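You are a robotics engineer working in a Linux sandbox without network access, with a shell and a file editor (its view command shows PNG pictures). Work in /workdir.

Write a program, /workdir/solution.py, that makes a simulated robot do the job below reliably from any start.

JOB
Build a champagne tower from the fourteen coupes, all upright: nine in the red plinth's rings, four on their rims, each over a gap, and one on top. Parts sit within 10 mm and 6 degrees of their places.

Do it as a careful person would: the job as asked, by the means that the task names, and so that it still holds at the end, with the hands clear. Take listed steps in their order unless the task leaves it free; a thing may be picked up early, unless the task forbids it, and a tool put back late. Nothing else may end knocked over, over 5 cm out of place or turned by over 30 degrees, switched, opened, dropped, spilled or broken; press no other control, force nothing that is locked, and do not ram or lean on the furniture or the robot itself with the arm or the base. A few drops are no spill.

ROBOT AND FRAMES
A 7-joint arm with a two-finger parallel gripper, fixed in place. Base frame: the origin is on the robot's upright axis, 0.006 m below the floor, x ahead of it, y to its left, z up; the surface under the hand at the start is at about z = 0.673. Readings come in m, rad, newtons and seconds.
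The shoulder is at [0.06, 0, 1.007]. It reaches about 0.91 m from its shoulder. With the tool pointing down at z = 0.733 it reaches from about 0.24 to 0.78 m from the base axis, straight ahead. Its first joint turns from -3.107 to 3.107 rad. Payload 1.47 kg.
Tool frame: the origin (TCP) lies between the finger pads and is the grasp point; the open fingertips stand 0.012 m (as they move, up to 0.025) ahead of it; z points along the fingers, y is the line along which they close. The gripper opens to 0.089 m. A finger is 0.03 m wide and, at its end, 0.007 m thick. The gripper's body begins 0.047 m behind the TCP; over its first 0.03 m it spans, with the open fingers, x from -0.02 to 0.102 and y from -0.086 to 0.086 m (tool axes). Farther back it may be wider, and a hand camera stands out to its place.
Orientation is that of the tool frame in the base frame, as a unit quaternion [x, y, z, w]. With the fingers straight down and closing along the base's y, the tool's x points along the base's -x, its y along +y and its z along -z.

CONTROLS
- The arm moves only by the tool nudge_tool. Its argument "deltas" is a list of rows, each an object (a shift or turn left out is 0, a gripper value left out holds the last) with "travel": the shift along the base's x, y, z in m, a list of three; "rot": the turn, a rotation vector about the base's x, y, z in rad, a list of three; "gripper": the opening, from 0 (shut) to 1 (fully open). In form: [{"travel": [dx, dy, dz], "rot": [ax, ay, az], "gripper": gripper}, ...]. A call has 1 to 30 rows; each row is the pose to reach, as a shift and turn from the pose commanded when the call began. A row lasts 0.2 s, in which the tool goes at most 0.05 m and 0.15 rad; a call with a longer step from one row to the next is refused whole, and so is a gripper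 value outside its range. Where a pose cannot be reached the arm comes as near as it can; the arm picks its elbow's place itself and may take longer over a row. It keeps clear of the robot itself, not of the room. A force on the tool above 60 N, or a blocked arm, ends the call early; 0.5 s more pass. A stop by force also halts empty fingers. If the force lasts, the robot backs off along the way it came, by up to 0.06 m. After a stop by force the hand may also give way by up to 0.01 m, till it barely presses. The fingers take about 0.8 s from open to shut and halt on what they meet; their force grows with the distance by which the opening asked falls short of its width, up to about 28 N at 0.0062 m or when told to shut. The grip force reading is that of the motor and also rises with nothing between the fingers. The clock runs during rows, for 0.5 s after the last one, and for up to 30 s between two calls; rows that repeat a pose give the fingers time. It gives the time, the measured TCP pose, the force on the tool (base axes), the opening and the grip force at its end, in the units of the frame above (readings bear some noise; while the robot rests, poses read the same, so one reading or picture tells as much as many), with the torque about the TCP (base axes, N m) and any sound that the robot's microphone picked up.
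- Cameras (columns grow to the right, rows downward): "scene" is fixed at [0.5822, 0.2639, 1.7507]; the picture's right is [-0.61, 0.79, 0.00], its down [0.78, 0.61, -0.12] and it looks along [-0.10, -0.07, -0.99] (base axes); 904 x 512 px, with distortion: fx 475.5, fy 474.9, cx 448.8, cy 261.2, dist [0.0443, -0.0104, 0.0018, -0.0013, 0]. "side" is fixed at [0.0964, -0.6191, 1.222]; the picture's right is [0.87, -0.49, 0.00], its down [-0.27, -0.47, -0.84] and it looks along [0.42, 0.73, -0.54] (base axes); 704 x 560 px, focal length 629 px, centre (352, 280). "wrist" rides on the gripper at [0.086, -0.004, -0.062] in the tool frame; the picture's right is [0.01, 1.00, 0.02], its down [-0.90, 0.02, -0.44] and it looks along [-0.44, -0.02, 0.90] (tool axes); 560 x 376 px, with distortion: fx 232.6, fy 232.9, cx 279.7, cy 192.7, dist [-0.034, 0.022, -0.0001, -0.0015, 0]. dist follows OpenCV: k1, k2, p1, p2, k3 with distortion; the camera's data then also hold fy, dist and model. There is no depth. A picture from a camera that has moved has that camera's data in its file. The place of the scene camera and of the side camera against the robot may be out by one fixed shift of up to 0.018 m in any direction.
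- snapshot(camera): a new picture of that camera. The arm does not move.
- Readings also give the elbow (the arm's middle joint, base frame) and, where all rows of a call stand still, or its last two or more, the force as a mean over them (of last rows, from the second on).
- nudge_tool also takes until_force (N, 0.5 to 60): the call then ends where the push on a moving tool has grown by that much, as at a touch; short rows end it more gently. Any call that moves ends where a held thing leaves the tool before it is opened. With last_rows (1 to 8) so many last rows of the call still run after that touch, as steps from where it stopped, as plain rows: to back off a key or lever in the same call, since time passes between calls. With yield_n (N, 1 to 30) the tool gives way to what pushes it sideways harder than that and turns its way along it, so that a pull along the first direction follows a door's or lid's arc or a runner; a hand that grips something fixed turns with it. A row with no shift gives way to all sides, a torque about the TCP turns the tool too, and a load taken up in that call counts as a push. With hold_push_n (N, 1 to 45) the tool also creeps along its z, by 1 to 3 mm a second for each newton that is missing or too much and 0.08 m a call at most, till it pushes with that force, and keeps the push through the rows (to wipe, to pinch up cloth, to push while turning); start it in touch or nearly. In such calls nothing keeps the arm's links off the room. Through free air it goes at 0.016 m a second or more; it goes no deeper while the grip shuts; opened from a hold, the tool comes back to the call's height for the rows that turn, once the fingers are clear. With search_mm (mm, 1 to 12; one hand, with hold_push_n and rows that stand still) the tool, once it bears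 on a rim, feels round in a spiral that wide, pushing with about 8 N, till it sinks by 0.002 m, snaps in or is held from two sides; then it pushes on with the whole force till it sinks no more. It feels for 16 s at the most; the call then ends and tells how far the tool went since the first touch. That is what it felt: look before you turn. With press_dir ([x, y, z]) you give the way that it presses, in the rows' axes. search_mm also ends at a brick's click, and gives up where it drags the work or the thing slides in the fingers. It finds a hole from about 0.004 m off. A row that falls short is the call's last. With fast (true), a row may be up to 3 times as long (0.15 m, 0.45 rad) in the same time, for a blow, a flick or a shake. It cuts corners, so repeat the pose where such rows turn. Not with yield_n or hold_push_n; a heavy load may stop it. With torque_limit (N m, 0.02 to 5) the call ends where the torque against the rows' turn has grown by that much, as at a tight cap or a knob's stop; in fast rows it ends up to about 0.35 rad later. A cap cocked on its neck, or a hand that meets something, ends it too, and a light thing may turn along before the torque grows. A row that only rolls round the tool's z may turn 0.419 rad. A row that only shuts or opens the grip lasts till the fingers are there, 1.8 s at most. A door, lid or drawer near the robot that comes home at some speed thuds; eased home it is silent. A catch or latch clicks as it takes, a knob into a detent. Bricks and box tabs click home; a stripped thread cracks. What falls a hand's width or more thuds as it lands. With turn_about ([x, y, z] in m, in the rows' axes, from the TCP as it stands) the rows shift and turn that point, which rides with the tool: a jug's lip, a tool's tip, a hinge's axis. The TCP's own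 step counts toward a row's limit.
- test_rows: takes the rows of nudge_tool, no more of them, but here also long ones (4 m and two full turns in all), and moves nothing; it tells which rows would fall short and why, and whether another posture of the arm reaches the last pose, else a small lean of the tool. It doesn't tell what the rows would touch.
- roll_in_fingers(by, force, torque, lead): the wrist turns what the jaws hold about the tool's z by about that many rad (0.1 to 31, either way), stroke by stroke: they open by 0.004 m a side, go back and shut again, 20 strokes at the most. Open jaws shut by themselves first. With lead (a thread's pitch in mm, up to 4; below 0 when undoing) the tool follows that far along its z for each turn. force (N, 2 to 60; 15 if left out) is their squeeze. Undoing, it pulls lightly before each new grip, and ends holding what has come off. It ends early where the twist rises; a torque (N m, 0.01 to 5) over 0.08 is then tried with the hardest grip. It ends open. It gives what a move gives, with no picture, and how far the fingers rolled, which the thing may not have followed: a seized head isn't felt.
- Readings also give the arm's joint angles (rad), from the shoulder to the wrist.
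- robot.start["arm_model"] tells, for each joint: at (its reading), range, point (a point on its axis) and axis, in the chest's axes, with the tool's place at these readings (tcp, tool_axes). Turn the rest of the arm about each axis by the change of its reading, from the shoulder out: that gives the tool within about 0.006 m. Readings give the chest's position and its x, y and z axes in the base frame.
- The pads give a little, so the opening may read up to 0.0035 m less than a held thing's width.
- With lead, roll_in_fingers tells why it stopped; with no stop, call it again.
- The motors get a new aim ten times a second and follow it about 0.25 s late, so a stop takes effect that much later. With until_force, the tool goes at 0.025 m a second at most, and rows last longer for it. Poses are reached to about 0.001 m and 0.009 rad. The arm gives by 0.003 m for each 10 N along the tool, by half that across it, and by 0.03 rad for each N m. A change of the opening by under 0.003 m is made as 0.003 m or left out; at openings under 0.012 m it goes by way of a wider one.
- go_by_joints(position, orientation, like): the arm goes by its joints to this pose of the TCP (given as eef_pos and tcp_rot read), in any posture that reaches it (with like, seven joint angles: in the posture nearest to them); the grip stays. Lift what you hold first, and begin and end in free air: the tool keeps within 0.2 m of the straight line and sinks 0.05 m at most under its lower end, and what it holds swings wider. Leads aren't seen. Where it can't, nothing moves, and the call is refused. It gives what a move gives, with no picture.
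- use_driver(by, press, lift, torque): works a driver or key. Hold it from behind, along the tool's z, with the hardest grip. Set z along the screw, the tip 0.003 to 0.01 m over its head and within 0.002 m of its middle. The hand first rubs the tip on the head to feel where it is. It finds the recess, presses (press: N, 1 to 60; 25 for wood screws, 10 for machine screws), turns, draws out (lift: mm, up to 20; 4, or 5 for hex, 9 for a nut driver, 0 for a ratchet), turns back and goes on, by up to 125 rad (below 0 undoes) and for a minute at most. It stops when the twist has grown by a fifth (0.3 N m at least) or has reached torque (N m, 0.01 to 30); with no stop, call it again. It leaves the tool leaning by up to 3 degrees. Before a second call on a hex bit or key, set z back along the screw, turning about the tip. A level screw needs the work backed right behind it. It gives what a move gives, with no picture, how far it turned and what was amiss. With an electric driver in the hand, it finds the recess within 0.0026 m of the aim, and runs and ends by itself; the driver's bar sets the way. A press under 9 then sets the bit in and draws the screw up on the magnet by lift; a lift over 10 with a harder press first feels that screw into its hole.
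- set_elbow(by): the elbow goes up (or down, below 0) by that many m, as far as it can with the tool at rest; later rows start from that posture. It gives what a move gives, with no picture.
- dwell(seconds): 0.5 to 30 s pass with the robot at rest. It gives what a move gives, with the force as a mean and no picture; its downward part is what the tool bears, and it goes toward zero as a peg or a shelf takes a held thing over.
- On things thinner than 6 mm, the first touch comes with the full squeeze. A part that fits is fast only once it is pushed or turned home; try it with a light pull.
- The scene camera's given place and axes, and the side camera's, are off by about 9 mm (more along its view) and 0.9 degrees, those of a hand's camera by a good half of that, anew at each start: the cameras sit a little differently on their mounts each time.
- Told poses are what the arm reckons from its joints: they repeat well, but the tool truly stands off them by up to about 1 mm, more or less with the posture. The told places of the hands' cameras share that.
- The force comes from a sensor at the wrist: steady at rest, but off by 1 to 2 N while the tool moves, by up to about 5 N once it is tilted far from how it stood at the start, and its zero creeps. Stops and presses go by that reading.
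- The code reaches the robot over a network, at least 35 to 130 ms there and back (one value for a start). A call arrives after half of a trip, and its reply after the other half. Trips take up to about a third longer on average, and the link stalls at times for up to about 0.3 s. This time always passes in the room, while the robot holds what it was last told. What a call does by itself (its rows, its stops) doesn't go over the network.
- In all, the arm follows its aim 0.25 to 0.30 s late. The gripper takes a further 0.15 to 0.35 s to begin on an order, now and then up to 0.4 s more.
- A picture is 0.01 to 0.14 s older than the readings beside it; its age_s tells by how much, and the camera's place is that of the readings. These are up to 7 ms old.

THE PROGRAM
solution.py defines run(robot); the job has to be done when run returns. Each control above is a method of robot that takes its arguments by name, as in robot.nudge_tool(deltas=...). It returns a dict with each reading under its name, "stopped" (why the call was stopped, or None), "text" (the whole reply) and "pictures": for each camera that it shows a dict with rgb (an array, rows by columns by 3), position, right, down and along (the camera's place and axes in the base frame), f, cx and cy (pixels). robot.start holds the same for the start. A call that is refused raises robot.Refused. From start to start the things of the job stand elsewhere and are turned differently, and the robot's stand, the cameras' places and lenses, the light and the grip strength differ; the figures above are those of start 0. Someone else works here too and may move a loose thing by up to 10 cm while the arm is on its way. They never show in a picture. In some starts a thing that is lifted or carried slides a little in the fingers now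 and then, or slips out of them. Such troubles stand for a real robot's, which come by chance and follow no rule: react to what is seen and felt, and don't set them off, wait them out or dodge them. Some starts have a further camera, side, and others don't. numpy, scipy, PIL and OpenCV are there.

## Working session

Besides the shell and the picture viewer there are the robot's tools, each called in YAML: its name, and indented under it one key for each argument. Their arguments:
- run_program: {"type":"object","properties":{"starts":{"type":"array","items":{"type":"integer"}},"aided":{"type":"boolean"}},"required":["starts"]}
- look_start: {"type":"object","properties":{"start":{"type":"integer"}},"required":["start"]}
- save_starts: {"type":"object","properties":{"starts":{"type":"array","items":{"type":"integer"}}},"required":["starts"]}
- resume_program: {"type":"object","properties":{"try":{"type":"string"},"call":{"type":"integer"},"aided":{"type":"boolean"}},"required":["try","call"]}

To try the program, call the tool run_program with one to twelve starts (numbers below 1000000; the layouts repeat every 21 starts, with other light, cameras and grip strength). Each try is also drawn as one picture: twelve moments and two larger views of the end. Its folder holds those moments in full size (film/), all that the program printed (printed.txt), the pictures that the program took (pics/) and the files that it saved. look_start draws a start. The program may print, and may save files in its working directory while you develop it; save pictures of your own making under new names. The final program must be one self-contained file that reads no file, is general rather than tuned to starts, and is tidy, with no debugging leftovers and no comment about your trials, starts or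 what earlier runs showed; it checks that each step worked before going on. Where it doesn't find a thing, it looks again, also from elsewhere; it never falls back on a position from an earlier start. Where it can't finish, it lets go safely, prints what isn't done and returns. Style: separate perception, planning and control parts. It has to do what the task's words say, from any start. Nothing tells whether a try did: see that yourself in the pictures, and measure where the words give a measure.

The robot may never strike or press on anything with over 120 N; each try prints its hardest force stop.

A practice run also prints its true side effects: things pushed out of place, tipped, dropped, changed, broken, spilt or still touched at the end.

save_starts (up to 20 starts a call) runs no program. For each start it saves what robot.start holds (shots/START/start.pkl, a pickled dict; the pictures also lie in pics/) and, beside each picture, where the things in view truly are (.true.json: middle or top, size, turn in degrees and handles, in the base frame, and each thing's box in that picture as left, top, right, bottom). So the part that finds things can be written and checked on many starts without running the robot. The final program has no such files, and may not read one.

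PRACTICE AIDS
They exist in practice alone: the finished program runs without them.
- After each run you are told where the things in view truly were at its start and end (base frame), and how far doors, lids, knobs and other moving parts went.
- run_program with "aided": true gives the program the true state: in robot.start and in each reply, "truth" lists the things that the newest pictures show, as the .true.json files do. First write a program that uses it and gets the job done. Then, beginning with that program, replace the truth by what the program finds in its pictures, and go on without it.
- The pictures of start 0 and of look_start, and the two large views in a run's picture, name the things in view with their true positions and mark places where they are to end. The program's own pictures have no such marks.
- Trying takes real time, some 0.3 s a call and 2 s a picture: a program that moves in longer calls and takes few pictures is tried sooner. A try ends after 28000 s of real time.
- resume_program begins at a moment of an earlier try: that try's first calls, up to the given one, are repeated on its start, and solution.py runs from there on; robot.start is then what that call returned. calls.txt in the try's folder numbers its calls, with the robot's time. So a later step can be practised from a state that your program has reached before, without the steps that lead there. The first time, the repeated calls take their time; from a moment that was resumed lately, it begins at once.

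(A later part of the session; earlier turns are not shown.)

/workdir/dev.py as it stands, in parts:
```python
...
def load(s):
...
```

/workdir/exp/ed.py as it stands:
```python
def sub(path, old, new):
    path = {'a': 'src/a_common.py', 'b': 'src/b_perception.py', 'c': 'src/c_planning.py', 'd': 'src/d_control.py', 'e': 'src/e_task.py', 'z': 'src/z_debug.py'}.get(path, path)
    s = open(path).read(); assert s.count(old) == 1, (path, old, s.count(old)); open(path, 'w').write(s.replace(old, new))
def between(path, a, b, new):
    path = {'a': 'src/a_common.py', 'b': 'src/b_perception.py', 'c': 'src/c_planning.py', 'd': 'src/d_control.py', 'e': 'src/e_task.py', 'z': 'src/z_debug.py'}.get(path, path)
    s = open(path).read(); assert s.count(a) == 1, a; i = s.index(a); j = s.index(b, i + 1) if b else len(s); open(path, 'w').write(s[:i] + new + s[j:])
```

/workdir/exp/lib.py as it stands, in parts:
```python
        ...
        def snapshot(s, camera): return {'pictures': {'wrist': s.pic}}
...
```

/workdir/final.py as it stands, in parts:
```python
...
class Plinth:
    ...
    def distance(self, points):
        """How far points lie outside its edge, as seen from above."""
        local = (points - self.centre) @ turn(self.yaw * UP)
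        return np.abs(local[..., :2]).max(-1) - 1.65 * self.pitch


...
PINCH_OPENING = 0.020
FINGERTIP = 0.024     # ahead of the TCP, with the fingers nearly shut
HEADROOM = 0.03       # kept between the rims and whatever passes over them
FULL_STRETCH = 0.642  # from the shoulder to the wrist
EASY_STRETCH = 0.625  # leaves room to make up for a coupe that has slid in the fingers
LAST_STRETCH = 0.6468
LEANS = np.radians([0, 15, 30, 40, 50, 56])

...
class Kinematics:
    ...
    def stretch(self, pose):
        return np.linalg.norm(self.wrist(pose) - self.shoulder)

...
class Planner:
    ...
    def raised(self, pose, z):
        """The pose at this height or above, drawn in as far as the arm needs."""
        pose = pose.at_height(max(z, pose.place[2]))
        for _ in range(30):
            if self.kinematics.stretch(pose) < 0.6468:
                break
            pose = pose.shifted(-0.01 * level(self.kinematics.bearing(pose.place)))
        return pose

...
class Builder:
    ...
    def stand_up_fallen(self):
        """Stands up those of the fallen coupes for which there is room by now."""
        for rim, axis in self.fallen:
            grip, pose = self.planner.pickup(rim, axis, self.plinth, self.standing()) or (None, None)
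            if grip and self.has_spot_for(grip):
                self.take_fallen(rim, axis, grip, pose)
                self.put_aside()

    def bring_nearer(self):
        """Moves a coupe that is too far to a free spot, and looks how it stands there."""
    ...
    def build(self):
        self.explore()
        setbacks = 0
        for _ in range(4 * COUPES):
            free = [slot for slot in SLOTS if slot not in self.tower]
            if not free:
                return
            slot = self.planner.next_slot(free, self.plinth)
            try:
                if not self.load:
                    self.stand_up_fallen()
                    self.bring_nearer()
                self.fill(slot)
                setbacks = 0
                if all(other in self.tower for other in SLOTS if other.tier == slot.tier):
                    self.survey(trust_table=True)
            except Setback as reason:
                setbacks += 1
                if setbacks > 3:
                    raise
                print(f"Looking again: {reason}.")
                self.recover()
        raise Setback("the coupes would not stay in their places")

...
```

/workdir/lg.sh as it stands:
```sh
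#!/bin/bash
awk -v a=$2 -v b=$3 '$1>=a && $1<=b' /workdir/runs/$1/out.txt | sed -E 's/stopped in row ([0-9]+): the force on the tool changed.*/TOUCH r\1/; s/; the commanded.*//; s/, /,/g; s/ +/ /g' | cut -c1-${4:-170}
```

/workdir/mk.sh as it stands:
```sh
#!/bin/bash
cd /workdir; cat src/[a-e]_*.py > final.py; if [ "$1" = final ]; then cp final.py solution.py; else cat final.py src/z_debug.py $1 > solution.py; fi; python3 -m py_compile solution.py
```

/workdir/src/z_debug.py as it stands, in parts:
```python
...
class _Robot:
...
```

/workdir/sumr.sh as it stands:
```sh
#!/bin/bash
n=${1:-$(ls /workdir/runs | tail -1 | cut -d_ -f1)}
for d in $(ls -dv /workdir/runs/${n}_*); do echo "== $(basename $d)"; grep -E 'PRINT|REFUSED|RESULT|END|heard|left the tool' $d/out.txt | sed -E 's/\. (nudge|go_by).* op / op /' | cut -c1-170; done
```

```bash
cd /workdir && for s in 3 8 10 12 19; do echo == $s; grep -E 'CHOOSE.*short 0.[1-9]|PRINT|NEARER|heard|REFUSED' runs/031_start$s/out.txt | cut -c1-170; done
```

```text
== 3
  97  134.7 CHOOSE 1 [593.4, 650.5, 788.6] lean 56 side 1 short 0.56 tw 0 cost 1.05
 156  212.9 NEARER [1.3, 144.1] max tilt 0
 193  276.8 CHOOSE 2 [395.8, 721.0, 788.6] lean 56 side -1 short 0.50 tw 0 cost 0.99
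 252  355.7 NEARER [0.6, 143.8, 1.1, 165.6] max tilt 0
 287  416.5 CHOOSE 3 [470.9, 573.0, 788.6] lean 56 side -1 short 0.40 tw 0 cost 0.67
 346  495.8 NEARER [0.1, 209.5, 0.8, 174.5, 0.7, 116.8] max tilt 0
 383  559.0 CHOOSE 4 [565.4, 441.6, 788.6] lean 56 side -1 short 0.30 tw 0 cost 0.49
 444  639.5 NEARER [1.0, 228.5, 1.2, 174.8, 1.3, 117.0, 1.3, 158.7] max tilt 0
 444  639.5 PRINT END OF TEST
 444  639.5 PRINT The tower stands.
== 8
  86  126.5 CHOOSE 1 [678.0, 409.5, 884.8] lean 56 side -1 short 0.56 tw 20 cost 0.74
 145  207.7 NEARER [1.3, 167.8] max tilt 0
 183  273.0 CHOOSE 2 [422.3, 628.9, 884.8] lean 56 side -1 short 0.50 tw 0 cost 0.78
 243  351.6 NEARER [2.2, 168.1, 2.5, 119.9] max tilt 0
 253  374.4 REFUSED go_by_joints it found no way there; nothing moved {'position': [0.42148196364782353, 0.3970935835302893, 1.0280529766776012], 'like': [1.3809906071812
 301  443.4 CHOOSE 3 [531.2, 491.0, 884.8] lean 56 side 1 short 0.40 tw -20 cost 1.04
 361  523.9 NEARER [1.8, 304.3, 2.2, 119.9, 1.9, 146.8] max tilt 0
 371  548.1 REFUSED go_by_joints it found no way there; nothing moved {'position': [0.5508633722137904, 0.17670062237205977, 1.0287547499437502], 'like': [1.0132882858892
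 395  585.8 CHOOSE 4 [312.8, 579.3, 884.8] lean 56 side 1 short 0.30 tw -30 cost 0.96
 454  665.4 NEARER [1.8, 304.6, 2.2, 144.1, 1.9, 147.1, 1.1, 114.3] max tilt 0
 454  665.4 PRINT END OF TEST
 454  665.4 PRINT The tower stands.
== 10
  64   90.3 PRINT Looking again: a coupe is not where it was.
 148  206.1 CHOOSE 1 [600.6, -427.1, 828.0] lean 56 side 1 short 0.56 tw 0 cost 0.68
 208  288.1 NEARER [3.7, 118.2] max tilt 0
 247  352.6 CHOOSE 2 [637.9, -316.6, 828.0] lean 56 side -1 short 0.50 tw 0 cost 0.59
 307  433.9 NEARER [0.4, 158.4, 3.4, 144.8] max tilt 0
 347  501.2 CHOOSE 3 [563.7, 345.5, 828.0] lean 56 side 1 short 0.40 tw 0 cost 0.61
 409  584.1 NEARER [3.7, 158.5, 2.4, 148.6, 4.4, 98.9] max tilt 0
 456  659.8 CHOOSE 4 [383.6, 475.1, 828.0] lean 56 side -1 short 0.30 tw 30 cost 0.77
 468  676.1 REFUSED go_by_joints it found no way there; nothing moved {'position': [0.5443972968142733, -0.22163800837373807, 1.022339096084827], 'like': [0.1950393557275
 519  745.9 NEARER [3.1, 158.2, 6.0, 144.7, 2.6, 99.2, 5.1, 151.3] max tilt 0
 519  745.9 PRINT END OF TEST
 519  745.9 PRINT The tower stands.
== 12
  92  136.2 CHOOSE 1 [745.9, -31.9, 945.0] lean 56 side 1 short 0.56 tw 0 cost 0.73
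 151  217.3 NEARER [5.6, 151.8] max tilt 0
 187  282.2 CHOOSE 2 [639.4, 303.7, 945.0] lean 56 side -1 short 0.50 tw 30 cost 1.12
 247  364.8 NEARER [3.0, 151.8, 2.7, 153.1] max tilt 0
 283  431.1 CHOOSE 3 [201.9, 617.6, 945.0] lean 56 side 1 short 0.40 tw 0 cost 0.49
 342  514.8 NEARER [4.7, 151.8, 4.1, 153.2, 5.5, 197.0] max tilt 0
 381  583.3 CHOOSE 4 [612.9, -168.9, 945.0] lean 56 side -1 short 0.30 tw 20 cost 0.67
 440  664.8 NEARER [3.6, 151.8, 3.1, 152.9, 4.5, 197.5, 3.1, 152.7] max tilt 0
 440  664.8 PRINT END OF TEST
 440  664.8 PRINT The tower stands.
== 19
  94  145.8 CHOOSE 0 [779.6, -265.1, 957.4] lean 56 side -1 short 0.56 tw 0 cost 0.80
 153  230.8 NEARER [0.6, 114.3] max tilt 0
 166  263.7 PRINT Looking again: the coupe met something on its way down.
 244  370.4 NEARER [2.5, 114.3, 1.9] max tilt 0
 279  435.7 CHOOSE 2 [693.8, -187.6, 957.4] lean 56 side -1 short 0.50 tw -10 cost 0.99
 338  522.3 NEARER [2.5, 198.8, 1.9, 1.3, 143.7] max tilt 0
 375  588.4 NEARER [2.5, 198.8, 1.9, 1.3, 143.7, 155.5] max tilt 0
 410  643.2 CHOOSE 3 [681.2, 216.1, 957.4] lean 56 side 1 short 0.40 tw -30 cost 0.77
 471  732.8 NEARER [3.3, 198.8, 2.4, 0.9, 143.9, 160.4, 0.7, 215.4] max tilt 0
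 511  805.2 CHOOSE 4 [521.5, 408.4, 957.4] lean 56 side -1 short 0.30 tw 30 cost 1.03
 572  891.9 NEARER [1.1, 198.8, 1.8, 3.9, 143.9, 160.4, 3.3, 215.4, 4.4, 178.0] max tilt 0
 572  891.9 PRINT END OF TEST
 572  891.9 PRINT The tower stands.
```

```bash
cd /workdir && ./lg.sh 031_start19 58 96; echo ...; ./lg.sh 031_start19 153 200
```

```text
 58 88.1 . nudge [0.2816,0.5,1.1564] F [0.4,-0.5,0.3] op 0.0201 q [1.2,0.3,-0.0,1.0,0.0,1.8,-1.5] 
 59 91.5 . go_by [0.876,-0.0222,1.0146] F [-0.8,-0.4,0.9] op 0.0201 q [-0.1,0.7,0.1,1.3,0.1,0.3,-0.3] 
 61 92.6 stand 1 0.012 [-0.3,-0.9,0.0] sup 0.66 true-est [0.1,0.5,0.1] tilt 0
 61 92.6 found 1 [0.66,0.1,0.09,0.09,0.08,0.08]
 62 96.3 . nudge 3.0 [0.8762,-0.0239,0.9603] F [-0.2,-0.9,0.7] op 0.0201 q [-0.1,0.8,0.1,1.3,0.1,0.2,-0.3] 
 63 98.8 . nudge [0.8762,-0.0239,0.9606] F [-0.7,-0.5,1.3] op 0.0108 q [-0.1,0.8,0.1,1.3,0.1,0.2,-0.3] 
 64 100.4 . nudge [0.876,-0.0239,0.9745] F [-0.3,-0.7,-0.3] op 0.0108 q [-0.1,0.8,0.1,1.3,0.1,0.2,-0.3] 
 65 100.4 held moved [1.6,-0.9,-0.9] turned 1.5 tilt 1.7 sup 0.63 true-est [0.3,0.8,0.5] tilt 0
 66 103.0 . nudge [0.876,-0.0242,1.1023] F [-0.2,-0.5,0.3] op 0.0108 q [-0.1,0.7,0.1,1.1,0.1,0.5,-0.2] 
 67 105.4 . go_by [0.5501,0.1445,1.1009] F [-0.4,-0.6,0.3] op 0.0108 q [0.1,-0.4,0.2,2.5,-0.3,0.2,0.3] 
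 69 106.5 held moved [0.2,0.7,0.3] turned 0.7 tilt 0.5 sup 0.60 true-est [0.3,0.8,-0.2] tilt 2
 69 106.5 plinth 1 [81.6,47.6] sup 0.12 here 0.05 [512.6,156.3,864.9] 42.7 [[0.431,0.109,43.0]]
 70 111.8 . nudge 3.0 [0.5498,0.1435,1.0062] F [-0.4,-0.7,-0.1] op 0.0108 q [-0.3,-0.3,0.5,2.6,-0.5,-0.1,0.5] 
 71 111.8 held moved [0.3,0.3,0.2] turned 0.9 tilt 1.1 sup 0.61 true-est [1.1,0.6,-0.3] tilt 1
 71 111.8 plinth 1 [130.4,-5.2] sup 0.17 here 0.10 [561.4,103.5,864.9] 42.7 [[0.431,0.109,43.0]]
 72 115.7 . nudge 1.8 [0.5497,0.1429,0.9824] F [-0.6,-0.5,-0.4] op 0.0108 q [-0.7,-0.3,0.9,2.6,-0.4,-0.2,0.5] 
 88 139.4 TOUCH True sank 3.3 [-0.0,-0.01,3.2,3.44]
 89 139.4 held moved [0.2,0.1,-0.1] turned 0.3 tilt 0.6 sup 0.66 true-est [0.3,1.3,0.6] tilt 2
 89 139.4 plinth 1 [129.2,-6.4] sup 0.15 here 0.10 [560.2,102.3,864.9] 41.7 [[0.431,0.109,43.0]]
 90 141.7 . nudge [0.5493,0.143,0.9776] F [-0.1,-0.3,0.5] op 0.0159 q [-0.7,-0.3,0.9,2.6,-0.4,-0.3,0.5] 
 91 143.5 . nudge [0.5492,0.1434,0.9869] F [-0.3,-0.3,0.9] op 0.0159 q [-0.6,-0.3,0.8,2.6,-0.4,-0.2,0.5] 
 92 143.5 stand 1 0.015 [4.2,5.4,0.0] sup 0.64 true-est [-0.2,0.7,-0.4] tilt 0
 92 143.5 stand 1 0.015 [-0.3,7.2,0.0] sup 0.43 true-est [4.3,-1.1,-8.4] tilt 0
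 93 145.8 . nudge [0.5486,0.1473,1.0329] F [-0.7,-0.5,0.8] op 0.0159 q [-0.2,-0.3,0.4,2.6,-0.4,-0.0,0.5] 
 94 145.8 stand 1 0.015 [3.6,5.4,0.0] sup 0.64 true-est [0.4,0.7,-0.4] tilt 0
 94 145.8 stand 1 0.015 [-3.9,6.0,0.0] sup 0.26 true-est [7.9,0.1,-54.9] tilt 0
 94 145.8 CHOOSE 0 [779.6,-265.1,957.4] lean 56 side -1 short 0.56 tw 0 cost 0.80
 95 147.8 . nudge [0.5485,0.1472,1.0325] F [0.0,-0.5,0.5] op 0.0339 q [-0.2,-0.3,0.4,2.6,-0.4,-0.1,0.5] 
 96 149.8 . go_by [0.7367,-0.2902,1.0132] F [-0.8,0.0,0.8] op 0.0339 q [-0.6,0.5,0.3,1.8,0.2,-0.1,-0.3] 
...
 153 230.8 plinth 14 [0.0,0.0] sup 0.81 here 0.81 [431.0,108.7,864.9] 42.9 [[0.431,0.109,43.0]]
 153 230.8 stand 14 0.02 [-21.3,-21.3,0.0] sup 0.00 true-est [158.3,22.6,-222.4] tilt 0
 153 230.8 stand 14 0.02 [3.6,-18.6,0.0] sup 0.03 true-est [131.1,-46.6,-111.4] tilt 0
 153 230.8 stand 14 0.02 [-7.5,1.8,0.0] sup 0.06 true-est [78.0,1.9,-111.4] tilt 0
 153 230.8 stand 14 0.02 [-6.3,-3.3,0.0] sup 0.04 true-est [-172.2,66.2,-129.4] tilt 0
 153 230.8 stand 14 0.02 [-15.0,16.5,0.0] sup 0.07 true-est [154.4,51.3,-111.4] tilt 0
 153 230.8 stand 14 0.02 [-11.1,-16.2,0.0] sup 0.08 true-est [143.4,-115.5,-0.4] tilt 0
 153 230.8 stand 14 0.02 [-13.5,-7.2,0.0] sup 0.09 true-est [81.6,-55.6,-0.4] tilt 0
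 153 230.8 stand 14 0.02 [3.9,5.7,0.0] sup 0.55 true-est [0.1,0.4,-0.4] tilt 0
 153 230.8 stand 14 0.02 [17.7,8.1,0.0] sup 0.07 true-est [-126.5,130.3,-18.4] tilt 0
 153 230.8 stand 14 0.02 [11.7,15.6,0.0] sup 0.08 true-est [125.3,-14.3,-0.4] tilt 0
 153 230.8 stand 14 0.02 [15.0,7.5,0.0] sup 0.09 true-est [57.9,62.7,-0.4] tilt 0
 153 230.8 stand 14 0.02 [9.0,18.3,0.0] sup 0.07 true-est [-120.9,42.2,-18.4] tilt 0
 153 230.8 stand 14 0.02 [4.8,-21.3,0.0] sup 0.06 true-est [201.1,86.7,-0.4] tilt 0
 153 230.8 stand 14 0.02 [-21.3,11.4,0.0] sup 0.08 true-est [123.1,-131.1,-18.4] tilt 0
 153 230.8 found 14 [0.63,0.63,0.61,0.59,0.59,0.58,0.57,0.57,0.55,0.54,0.53,0.53,0.49,0.12,0.12,0.11,0.1]
 153 230.8 NEARER [0.6,114.3] max tilt 0
 153 230.8 CHOOSE 1 [883.9,-65.1,957.4] lean 50 side -1 short 0.00 tw -10 cost 1.08
 154 241.2 . nudge [0.2816,0.4999,1.1564] F [0.8,0.1,-0.1] op 0.0201 q [1.2,0.3,-0.0,1.0,0.0,1.8,-1.5] 
 155 244.8 . go_by [0.8694,-0.1025,1.0144] F [-0.4,-0.2,0.6] op 0.0201 q [-0.1,0.7,-0.1,1.3,-0.1,0.3,0.2] 
 157 245.9 stand 1 0.012 [-0.9,0.3,0.0] sup 0.67 true-est [0.0,-0.2,0.1] tilt 0
 157 245.9 found 1 [0.67,0.13,0.09,0.08,0.08,0.06]
 158 250.4 . nudge 3.0 [0.8686,-0.1036,0.9596] F [-1.1,-0.4,0.7] op 0.0201 q [-0.1,0.8,-0.1,1.3,-0.1,0.1,0.3] 
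 159 252.7 . nudge [0.8689,-0.1036,0.9605] F [-0.1,-0.6,2.8] op 0.0105 q [-0.1,0.8,-0.1,1.3,-0.1,0.1,0.3] 
 160 254.4 . nudge [0.8692,-0.1035,0.9745] F [-0.6,-0.5,-0.6] op 0.0105 q [-0.1,0.8,-0.1,1.3,-0.1,0.2,0.3] 
 161 254.4 held moved [2.1,-1.1,-0.9] turned 0.9 tilt 1.0 sup 0.68 true-est [-0.2,-0.7,0.6] tilt 0
 162 257.0 . nudge [0.869,-0.1036,1.1013] F [-0.5,-0.1,-0.2] op 0.0105 q [-0.1,0.7,-0.1,1.1,-0.1,0.5,0.2] 
 163 259.5 . go_by [0.5654,0.0635,1.1195] F [-0.2,-0.4,-0.4] op 0.0081 q [0.2,-0.4,-0.1,2.4,0.3,0.3,-0.3] 
 165 260.6 held moved [-0.3,2.7,-4.8] turned 3.3 tilt 3.1 sup 0.58 true-est [0.7,0.2,0.9] tilt 3
 165 260.6 plinth 1 [67.6,62.8] sup 0.20 here 0.16 [498.6,171.5,864.9] 42.7 [[0.431,0.109,43.0]]
 166 263.7 . nudge 3.0 [0.5664,0.0604,1.0937] F [0.1,-0.8,1.6] op 0.0081 q [0.3,-0.4,-0.1,2.4,0.3,0.3,-0.3] TOUCH r9
 166 263.7 PRINT Looking again: the coupe met something on its way down.
 168 266.5 . nudge [0.5666,0.0606,1.1239] F [-0.1,-0.8,-0.2] op 0.0081 q [0.2,-0.4,-0.1,2.4,0.3,0.4,-0.3] 
 169 268.9 . go_by [0.8666,-0.1045,1.1056] F [-0.2,-0.4,-0.7] op 0.0081 q [-0.1,0.7,-0.1,1.0,-0.0,0.6,0.2] 
 171 270.0 held moved [0.1,-0.7,0.2] turned 1.1 tilt 0.9 sup 0.65 true-est [0.3,-1.2,0.7] tilt 2
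 171 270.0 found 1 [0.29,0.16,0.16,0.14,0.12,0.12]
 172 276.6 . nudge 3.0 [0.8664,-0.1038,0.9935] F [-0.8,0.0,-0.8] op 0.0081 q [-0.1,0.7,-0.1,1.3,-0.0,0.3,0.2] 
 173 276.6 held moved [0.0,0.9,-0.7] turned 1.1 tilt 0.9 sup 0.65 true-est [-0.8,-0.6,1.4] tilt 1
 174 280.1 . nudge 1.8 [0.8665,-0.1054,0.97] F [-0.4,-0.4,-0.3] op 0.0081 q [-0.1,0.8,-0.1,1.3,-0.0,0.2,0.2] 
 196 312.6 TOUCH True sank 4.7 [0.14,0.34,2.18,3.31]
 197 312.6 held moved [-0.2,-1.0,0.6] turned 0.9 tilt 0.9 sup 0.65 true-est [-0.1,-0.5,0.5] tilt 2
 198 314.2 . nudge [0.8664,-0.1048,0.9641] F [-0.6,-0.5,0.7] op 0.0129 q [-0.1,0.8,-0.1,1.3,-0.0,0.2,0.2] 
 199 315.9 . nudge [0.8661,-0.1057,0.9729] F [-0.4,-0.2,0.1] op 0.0129 q [-0.1,0.8,-0.1,1.3,-0.0,0.2,0.2] 
 200 315.9 stand 1 0.015 [-0.3,-1.8,0.0] sup 0.70 true-est [-0.7,-0.4,0.1] tilt 0
 200 315.9 stand 1 0.015 [-3.3,-6.3,0.0] sup 0.46 true-est [2.3,4.1,-7.9] tilt 0
```

```bash
cd /workdir && cat > /tmp/e.py <<'E'
import sys; sys.path.insert(0, 'exp')
from ed import *
sub('e', '''                    self.stand_up_fallen()
                    self.bring_nearer()
''', '''                    self.stand_up_fallen()
                    if all(self.plinth.distance(rim) > 0 for rim in self.loose):
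                        self.bring_nearer()
''')
sub('c', "FULL_STRETCH = 0.642  # from the shoulder to the wrist\nEASY_STRETCH = 0.625  # leaves room to make up for a coupe that has slid in the fingers\nLAST_STRETCH = 0.6468\n",
 "LAST_STRETCH = 0.6468  # from the shoulder to the wrist, with the elbow all but straight\nFULL_STRETCH = 0.642   # leaves room to correct the aim\nEASY_STRETCH = 0.625   # leaves room to make up for a coupe that has slid in the fingers\n")
sub('c', "FINGERTIP = 0.024     #", "FINGERTIP = 0.024      #")
sub('c', "HEADROOM = 0.03       #", "HEADROOM = 0.03        #")
sub('c', "if self.kinematics.stretch(pose) < 0.6468:", "if self.kinematics.stretch(pose) < LAST_STRETCH:")
E
python3 /tmp/e.py && ./mk.sh
```

```text
(no output)
```

run_program:
  starts: [113,10,19]
  aided: true

```text
start 113: the program ran to its end; ended at 871 s after 628 calls; force stops 0; side effects: none; picture: runs/032_start113/film.png
truly, at the start (base frame, m): red plinth middle [0.454, 0.294, 0.8], turned 1.0 degrees; champagne coupe middle [0.273, 0.466, 0.839], turned 142.0 degrees; champagne coupe middle [0.259, 0.195, 0.839], turned 159.0 degrees; champagne coupe middle [0.385, 0.488, 0.839], turned 1.0 degrees; champagne coupe middle [0.444, 0.063, 0.839], turned -82.0 degrees; champagne coupe middle [0.678, 0.409, 0.839], turned 69.0 degrees; champagne coupe middle [0.575, 0.033, 0.839], turned 19.0 degrees; champagne coupe middle [0.314, 0.579, 0.839], turned -86.0 degrees; champagne coupe middle [0.341, 0.092, 0.839], turned -133.0 degrees; champagne coupe middle [0.423, 0.628, 0.839], turned -92.0 degrees; champagne coupe middle [0.325, -0.042, 0.839], turned 105.0 degrees; champagne coupe middle [0.586, 0.703, 0.839], turned 16.0 degrees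; champagne coupe middle [0.451, -0.071, 0.839], turned 76.0 degrees; champagne coupe middle [0.532, 0.49, 0.839], turned 159.0 degrees; champagne coupe middle [0.553, -0.072, 0.839], turned 66.0 degrees
truly, at the end (base frame, m): red plinth middle [0.454, 0.294, 0.8], turned 1.0 degrees; champagne coupe middle [0.369, 0.294, 0.854], turned 142.0 degrees; champagne coupe middle [0.369, 0.377, 0.854], turned 166.0 degrees; champagne coupe middle [0.453, 0.294, 0.854], turned 3.0 degrees; champagne coupe middle [0.371, 0.209, 0.854], turned -55.0 degrees; champagne coupe middle [0.538, 0.295, 0.854], turned 66.0 degrees; champagne coupe middle [0.497, 0.253, 0.946], turned 27.0 degrees; champagne coupe middle [0.456, 0.209, 0.854], turned -92.0 degrees; champagne coupe middle [0.496, 0.336, 0.946], turned -114.0 degrees; champagne coupe middle [0.453, 0.379, 0.854], turned -147.0 degrees; champagne coupe middle [0.412, 0.336, 0.946], turned 158.0 degrees; champagne coupe middle [0.537, 0.377, 0.854], turned -23.0 degrees; champagne coupe middle [0.454, 0.294, 1.038], turned 124.0 degrees; champagne coupe middle [0.539, 0.212, 0.854], turned 117.0 degrees; champagne coupe middle [0.413, 0.25, 0.946], turned 101.0 degrees
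The tower stands.

start 10: the program ran to its end; ended at 979 s after 697 calls; force stops 0; side effects: none; picture: runs/032_start10/film.png
truly, at the start (base frame, m): red plinth middle [0.535, 0.001, 0.742], turned -170.0 degrees; champagne coupe middle [0.34, 0.093, 0.781], turned 27.0 degrees; champagne coupe middle [0.41, -0.204, 0.781], turned 168.0 degrees; champagne coupe middle [0.649, 0.339, 0.781], turned 148.0 degrees; champagne coupe middle [0.335, -0.119, 0.781], turned -103.0 degrees; champagne coupe middle [0.383, 0.476, 0.781], turned -55.0 degrees; champagne coupe middle [0.562, -0.193, 0.781], turned -94.0 degrees; champagne coupe middle [0.238, 0.33, 0.781], turned 78.0 degrees; champagne coupe middle [0.381, -0.364, 0.781], turned -45.0 degrees; champagne coupe middle [0.287, 0.204, 0.781], turned -113.0 degrees; champagne coupe middle [0.472, -0.336, 0.781], turned 58.0 degrees; champagne coupe middle [0.548, 0.248, 0.781], turned 110.0 degrees; champagne coupe middle [0.639, -0.316, 0.781], turned -52.0 degrees; champagne coupe middle [0.24, 0.429, 0.781], turned 2.0 degrees; champagne coupe middle [0.601, -0.427, 0.781], turned 31.0 degrees
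truly, at the end (base frame, m): red plinth middle [0.535, 0.001, 0.742], turned -170.0 degrees; champagne coupe middle [0.523, 0.071, 0.797], turned 17.0 degrees; champagne coupe middle [0.477, -0.081, 0.797], turned -174.0 degrees; champagne coupe middle [0.616, -0.056, 0.797], turned 24.0 degrees; champagne coupe middle [0.466, -0.01, 0.797], turned -78.0 degrees; champagne coupe middle [0.453, 0.06, 0.797], turned -98.0 degrees; champagne coupe middle [0.605, 0.014, 0.797], turned -71.0 degrees; champagne coupe middle [0.493, 0.03, 0.89], turned 23.0 degrees; champagne coupe middle [0.563, 0.042, 0.89], turned 8.0 degrees; champagne coupe middle [0.534, 0.002, 0.984], turned -154.0 degrees; champagne coupe middle [0.575, -0.028, 0.89], turned 96.0 degrees; champagne coupe middle [0.546, -0.067, 0.797], turned 76.0 degrees; champagne coupe middle [0.535, 0.002, 0.797], turned -75.0 degrees; champagne coupe middle [0.505, -0.04, 0.89], turned -69.0 degrees; champagne coupe middle [0.593, 0.084, 0.797], turned -10.0 degrees
The tower stands.

start 19: the program ran to its end; ended at 961 s after 632 calls; force stops 0; side effects: none; picture: runs/032_start19/film.png
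truly, at the start (base frame, m): red plinth middle [0.431, 0.109, 0.856], turned -47.0 degrees; champagne coupe middle [0.093, 0.234, 0.902], turned -39.0 degrees; champagne coupe middle [0.528, -0.144, 0.902], turned -154.0 degrees; champagne coupe middle [0.521, 0.408, 0.902], turned 139.0 degrees; champagne coupe middle [0.884, -0.064, 0.902], turned -81.0 degrees; champagne coupe middle [0.186, 0.174, 0.902], turned 46.0 degrees; champagne coupe middle [0.685, 0.0, 0.902], turned 129.0 degrees; champagne coupe middle [0.258, 0.316, 0.902], turned -153.0 degrees; champagne coupe middle [0.58, -0.275, 0.902], turned -141.0 degrees; champagne coupe middle [0.192, 0.526, 0.902], turned -53.0 degrees; champagne coupe middle [0.694, -0.188, 0.902], turned 130.0 degrees; champagne coupe middle [0.351, 0.46, 0.902], turned -169.0 degrees; champagne coupe middle [0.681, 0.216, 0.902], turned -170.0 degrees; champagne coupe middle [0.024, 0.409, 0.902], turned 140.0 degrees; champagne coupe middle [0.779, -0.265, 0.902], turned 94.0 degrees
truly, at the end (base frame, m): red plinth middle [0.431, 0.109, 0.856], turned -47.0 degrees; champagne coupe middle [0.434, 0.177, 1.031], turned -95.0 degrees; champagne coupe middle [0.362, 0.045, 0.92], turned -118.0 degrees; champagne coupe middle [0.431, 0.11, 0.92], turned 33.0 degrees; champagne coupe middle [0.565, 0.104, 0.92], turned -56.0 degrees; champagne coupe middle [0.366, 0.178, 0.92], turned 63.0 degrees; champagne coupe middle [0.496, 0.039, 0.92], turned -136.0 degrees; champagne coupe middle [0.428, 0.043, 1.031], turned 155.0 degrees; champagne coupe middle [0.498, 0.106, 1.031], turned -140.0 degrees; champagne coupe middle [0.365, 0.112, 1.031], turned -108.0 degrees; champagne coupe middle [0.427, -0.025, 0.92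], turned -179.0 degrees; champagne coupe middle [0.298, 0.115, 0.92], turned 160.0 degrees; champagne coupe middle [0.436, 0.242, 0.92], turned -174.0 degrees; champagne coupe middle [0.431, 0.109, 1.141], turned 60.0 degrees; champagne coupe middle [0.5, 0.173, 0.92], turned 135.0 degrees
The tower stands.
```

```bash
cd /workdir && ./sumr.sh; grep -E 'CHOOSE' runs/032_start113/out.txt | cut -c1-150
```

```text
== 032_start10
 696  976.8 PRINT The tower stands.
 696  976.8 END real 1068
 696  976.8 RESULT 14 H 0.0940/0.0940 off [2, 1, 3, 1, 1, 1, 1, 2, 3, 2, 2, 1, 1, 2] tilt 0
== 032_start19
 631  959.0 PRINT The tower stands.
 631  959.0 END real 1045
 631  959.0 RESULT 14 H 0.1110/0.1100 off [3, 2, 3, 3, 1, 2, 3, 2, 2, 1, 1, 2, 3, 1] tilt 0
== 032_start113
 627  868.0 PRINT The tower stands.
 627  868.0 END real 960
 627  868.0 RESULT 14 H 0.0925/0.0920 off [2, 3, 2, 2, 1, 2, 1, 1, 2, 2, 1, 1, 1, 0] tilt 0
  57   66.9 CHOOSE 0 [585.0, 702.2, 884.4] lean 50 side 1 short 0.00 tw 10 cost 1.50
  94  131.4 CHOOSE 1 [677.3, 408.4, 884.4] lean 30 side -1 short 0.00 tw 0 cost 0.49
 131  184.9 CHOOSE 2 [422.2, 627.1, 884.4] lean 15 side 1 short 0.00 tw 40 cost 0.58
 169  238.4 CHOOSE 3 [530.8, 489.6, 884.4] lean 0 side 1 short 0.00 tw 60 cost 0.30
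 207  293.7 CHOOSE 4 [384.1, 487.1, 884.4] lean 0 side 1 short 0.00 tw 10 cost 0.01
 244  346.6 CHOOSE 5 [259.4, 195.1, 884.4] lean 0 side 1 short 0.00 tw 0 cost 0.00
 284  402.4 CHOOSE 6 [313.0, 577.9, 884.4] lean 0 side -1 short 0.00 tw -30 cost 0.02
 320  454.0 CHOOSE 7 [272.4, 465.3, 884.4] lean 0 side 1 short 0.00 tw 0 cost 0.00
 358  507.5 CHOOSE 8 [443.4, 63.4, 884.4] lean 0 side -1 short 0.00 tw 0 cost 0.00
 416  581.9 CHOOSE 9 [341.0, 91.4, 884.4] lean 0 side -1 short 0.00 tw 0 cost 0.00
 448  627.9 CHOOSE 10 [574.5, 32.7, 884.4] lean 0 side -1 short 0.00 tw 20 cost 0.01
 483  677.8 CHOOSE 11 [324.7, -42.1, 884.4] lean 0 side 1 short 0.00 tw 0 cost 0.00
 521  730.6 CHOOSE 12 [552.7, -71.9, 884.4] lean 0 side -1 short 0.00 tw 0 cost 0.00
 574  798.1 CHOOSE 13 [450.5, -70.7, 884.4] lean 0 side 1 short 0.00 tw 0 cost 0.00
```

```bash
cd /workdir && ls runs/029_start113 runs/029_start113/film; cat runs/029_start113/printed.txt
```

```text
runs/029_start113:
calls.txt
film
film.png
pics
printed.txt
solution.py

runs/029_start113/film:
00_0s.png
01_41s.png
02_90s.png
03_130s.png
04_196s.png
05_277s.png
06_343s.png
07_479s.png
08_659s.png
09_815s.png
10_953s.png
11_1093s.png
Looking again: a coupe is not where it was.
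Looking again: no coupe can be brought to the next place.
Looking again: no coupe can be brought to the next place.
Looking again: no coupe can be brought to the next place.
Not done: no coupe can be brought to the next place. The tower lacks 1 of its 14 coupes (0 fallen over, 0 not found).
```

View /workdir/runs/029_start113/film.png

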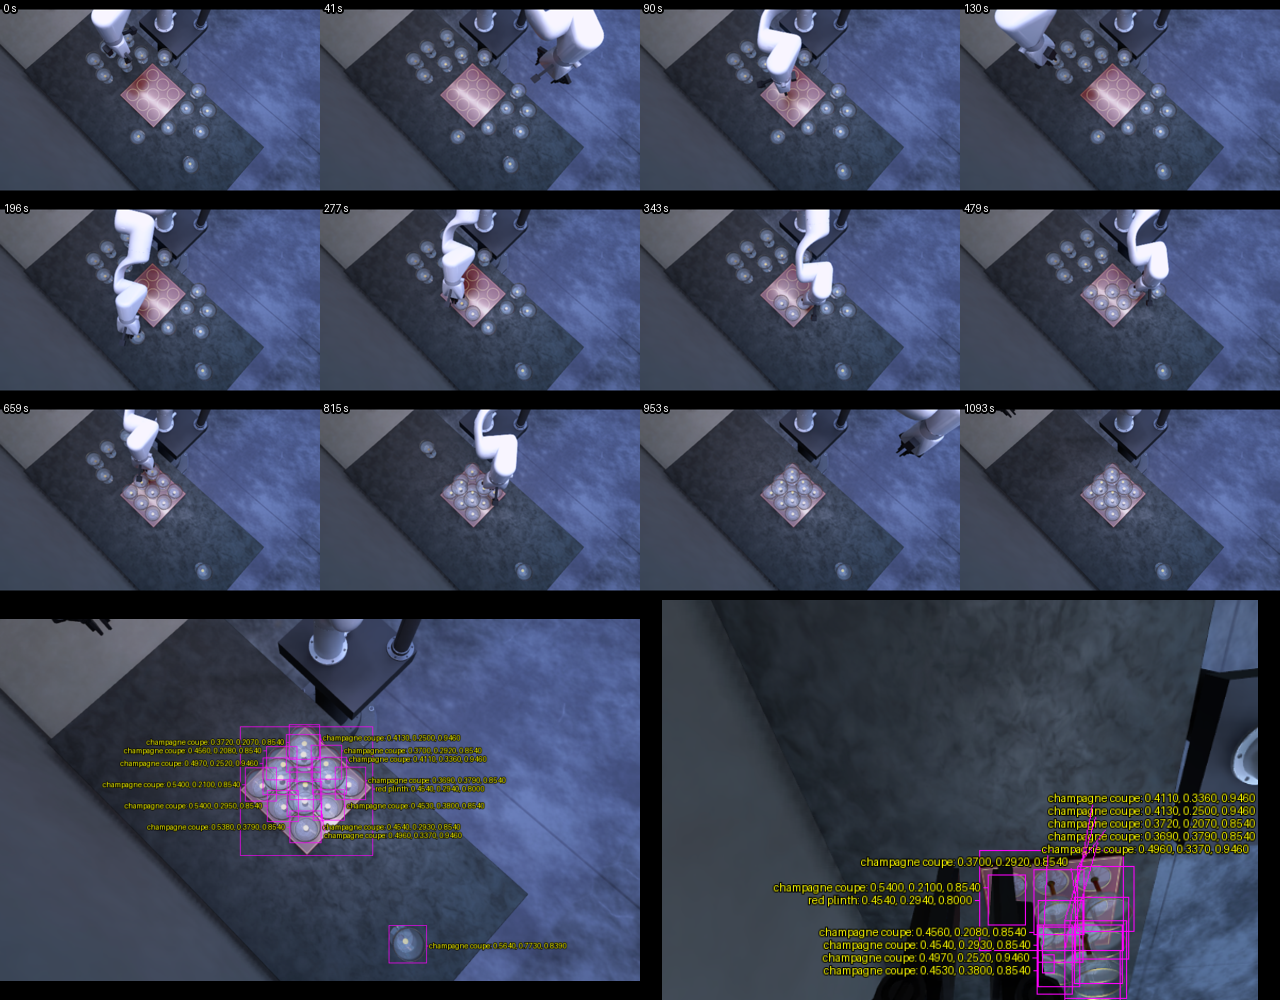

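```bash
cd /workdir && sed -n 52,72p runs/029_start113/calls.txt | cut -c1-150
```

```text
52 63.5 s go_by_joints
53 64.6 s dwell
54 64.7 s snapshot
55 77.7 s nudge_tool
56 80.3 s go_by_joints
57 81.3 s dwell
58 81.4 s snapshot
59 82.5 s dwell
60 84.7 s nudge_tool
61 87.4 s go_by_joints
62 88.5 s dwell
63 88.5 s snapshot
64 90.3 s go_by_joints
65 91.4 s dwell
66 91.4 s snapshot
67 93.2 s go_by_joints
68 94.2 s dwell
69 94.3 s snapshot
70 96.2 s go_by_joints
71 97.2 s dwell
72 97.3 s snapshot
```

save_starts:
  starts: [112,113,114,115,116,117,118,119,120,121,122,123]

```text
shots/112: start.pkl, pics/000_scene.true.json, pics/000_wrist.true.json, pics/000_side.true.json
shots/113: start.pkl, pics/000_scene.true.json, pics/000_wrist.true.json, pics/000_side.true.json
shots/114: start.pkl, pics/000_scene.true.json, pics/000_wrist.true.json, pics/000_side.true.json
shots/115: start.pkl, pics/000_scene.true.json, pics/000_wrist.true.json, pics/000_side.true.json
shots/116: start.pkl, pics/000_scene.true.json, pics/000_wrist.true.json, pics/000_side.true.json
shots/117: start.pkl, pics/000_scene.true.json, pics/000_wrist.true.json, pics/000_side.true.json
shots/118: start.pkl, pics/000_scene.true.json, pics/000_wrist.true.json, pics/000_side.true.json
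shots/119: start.pkl, pics/000_scene.true.json, pics/000_wrist.true.json, pics/000_side.true.json
shots/120: start.pkl, pics/000_scene.true.json, pics/000_wrist.true.json, pics/000_side.true.json
shots/121: start.pkl, pics/000_scene.true.json, pics/000_wrist.true.json, pics/000_side.true.json
shots/122: start.pkl, pics/000_scene.true.json, pics/000_wrist.true.json, pics/000_side.true.json
shots/123: start.pkl, pics/000_scene.true.json, pics/000_wrist.true.json, pics/000_side.true.json
```

```bash
cd /workdir && python3 - <<'E'
import pickle
st = pickle.load(open('shots/113/start.pkl', 'rb'))
keep = {k: st[k] for k in ('arm_model', 'chest position', 'chest axes', 'eef_pos', 'tcp_rot', 'joint angles')}
open('exp/i5.py', 'w').write('''# injection: begin anew from a resumed moment
_ST = %r
_init = _Robot.__init__
def _i(s, r):
    _init(s, r)
    r.go_by_joints(position=_ST['eef_pos'], orientation=_ST['tcp_rot'], like=_ST['joint angles'])
    o = r.dwell(seconds=0.5); shots = {c: r.snapshot(camera=c) for c in ('wrist', 'scene')}
    s.start = {**_ST, **o, 'pictures': {c: shots[c]['pictures'][c] for c in shots}}
_Robot.__init__ = _i
''' % keep)
E
./mk.sh exp/i5.py; cat exp/verify.py
```

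```text
"""stdin: one line per try: start | plinth x y z yaw | 14 x (x y z), all in mm. Pitch and height come from the saved truth."""
import sys, glob, json, numpy as np
from scipy.optimize import linear_sum_assignment
for line in sys.stdin:
    if not line.strip(): continue
    s, p, c = line.split('|'); s = int(s); p = np.array(p.split(), float); c = np.array(c.replace(',', ' ').split(), float).reshape(14, 3)
    tr = json.load(open(sorted(glob.glob(f'/workdir/shots/{s}/**/*scene*.true.json', recursive=True))[0]))
    tr = tr if isinstance(tr, list) else next(v for v in tr.values() if isinstance(v, list))
    pl = next(t for t in tr if 'plinth' in t['name']); H = 1000 * next(t for t in tr if 'coupe' in t['name'])['size'][2]; pitch = 303 * pl['size'][0]
    goals = []
    for tier in range(3):
        for i in range(3 - tier):
            for j in range(3 - tier):
                z = (complex(i, j) - (2 - tier) * (.5 + .5j)) * pitch * np.exp(1j * np.radians(p[3]))
                goals.append([p[0] + z.real, p[1] + z.imag, p[2] + 500 * pl['size'][2] + (tier + .5) * H])
    d = np.linalg.norm(np.array(goals)[:, None] - c, axis=2); a, b = linear_sum_assignment(d)
    print(s, 'worst %.1f mm' % d[a, b].max(), 'height error max %.1f' % np.abs(np.array(goals)[a, 2] - c[b, 2]).max(), np.round(d[a, b]).astype(int))
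```

resume_program:
  try: "029_start113"
  call: 66
  aided: true

```text
start 113: the program ran to its end; ended at 1086 s after 715 calls; force stops 0; side effects: none; picture: runs/034_start113/film.png
truly, at the start (base frame, m): red plinth middle [0.454, 0.294, 0.8], turned 1.0 degrees; champagne coupe middle [0.273, 0.466, 0.839], turned 142.0 degrees; champagne coupe middle [0.259, 0.195, 0.839], turned 159.0 degrees; champagne coupe middle [0.385, 0.488, 0.839], turned 1.0 degrees; champagne coupe middle [0.444, 0.063, 0.839], turned -82.0 degrees; champagne coupe middle [0.678, 0.409, 0.839], turned 69.0 degrees; champagne coupe middle [0.575, 0.033, 0.839], turned 19.0 degrees; champagne coupe middle [0.314, 0.579, 0.839], turned -86.0 degrees; champagne coupe middle [0.341, 0.092, 0.839], turned -133.0 degrees; champagne coupe middle [0.423, 0.628, 0.839], turned -92.0 degrees; champagne coupe middle [0.325, -0.042, 0.839], turned 105.0 degrees; champagne coupe middle [0.586, 0.703, 0.839], turned 16.0 degrees; champagne coupe middle [0.451, -0.071, 0.839], turned 76.0 degrees; champagne coupe middle [0.532, 0.49, 0.839], turned 159.0 degrees; champagne coupe middle [0.553, -0.072, 0.839], turned 66.0 degrees
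truly, at the end (base frame, m): red plinth middle [0.454, 0.294, 0.8], turned 1.0 degrees; champagne coupe middle [0.369, 0.293, 0.854], turned 141.0 degrees; champagne coupe middle [0.368, 0.377, 0.854], turned 168.0 degrees; champagne coupe middle [0.455, 0.292, 0.854], turned -38.0 degrees; champagne coupe middle [0.372, 0.209, 0.854], turned -56.0 degrees; champagne coupe middle [0.538, 0.379, 0.854], turned 72.0 degrees; champagne coupe middle [0.497, 0.252, 0.946], turned 25.0 degrees; champagne coupe middle [0.456, 0.207, 0.854], turned -95.0 degrees; champagne coupe middle [0.496, 0.336, 0.946], turned -115.0 degrees; champagne coupe middle [0.538, 0.294, 0.854], turned -123.0 degrees; champagne coupe middle [0.412, 0.338, 0.946], turned 169.0 degrees; champagne coupe middle [0.454, 0.377, 0.854], turned -112.0 degrees; champagne coupe middle [0.457, 0.3, 1.038], turned 141.0 degrees; champagne coupe middle [0.54, 0.212, 0.854], turned 106.0 degrees; champagne coupe middle [0.413, 0.25, 0.946], turned 100.0 degrees
The tower stands.
```

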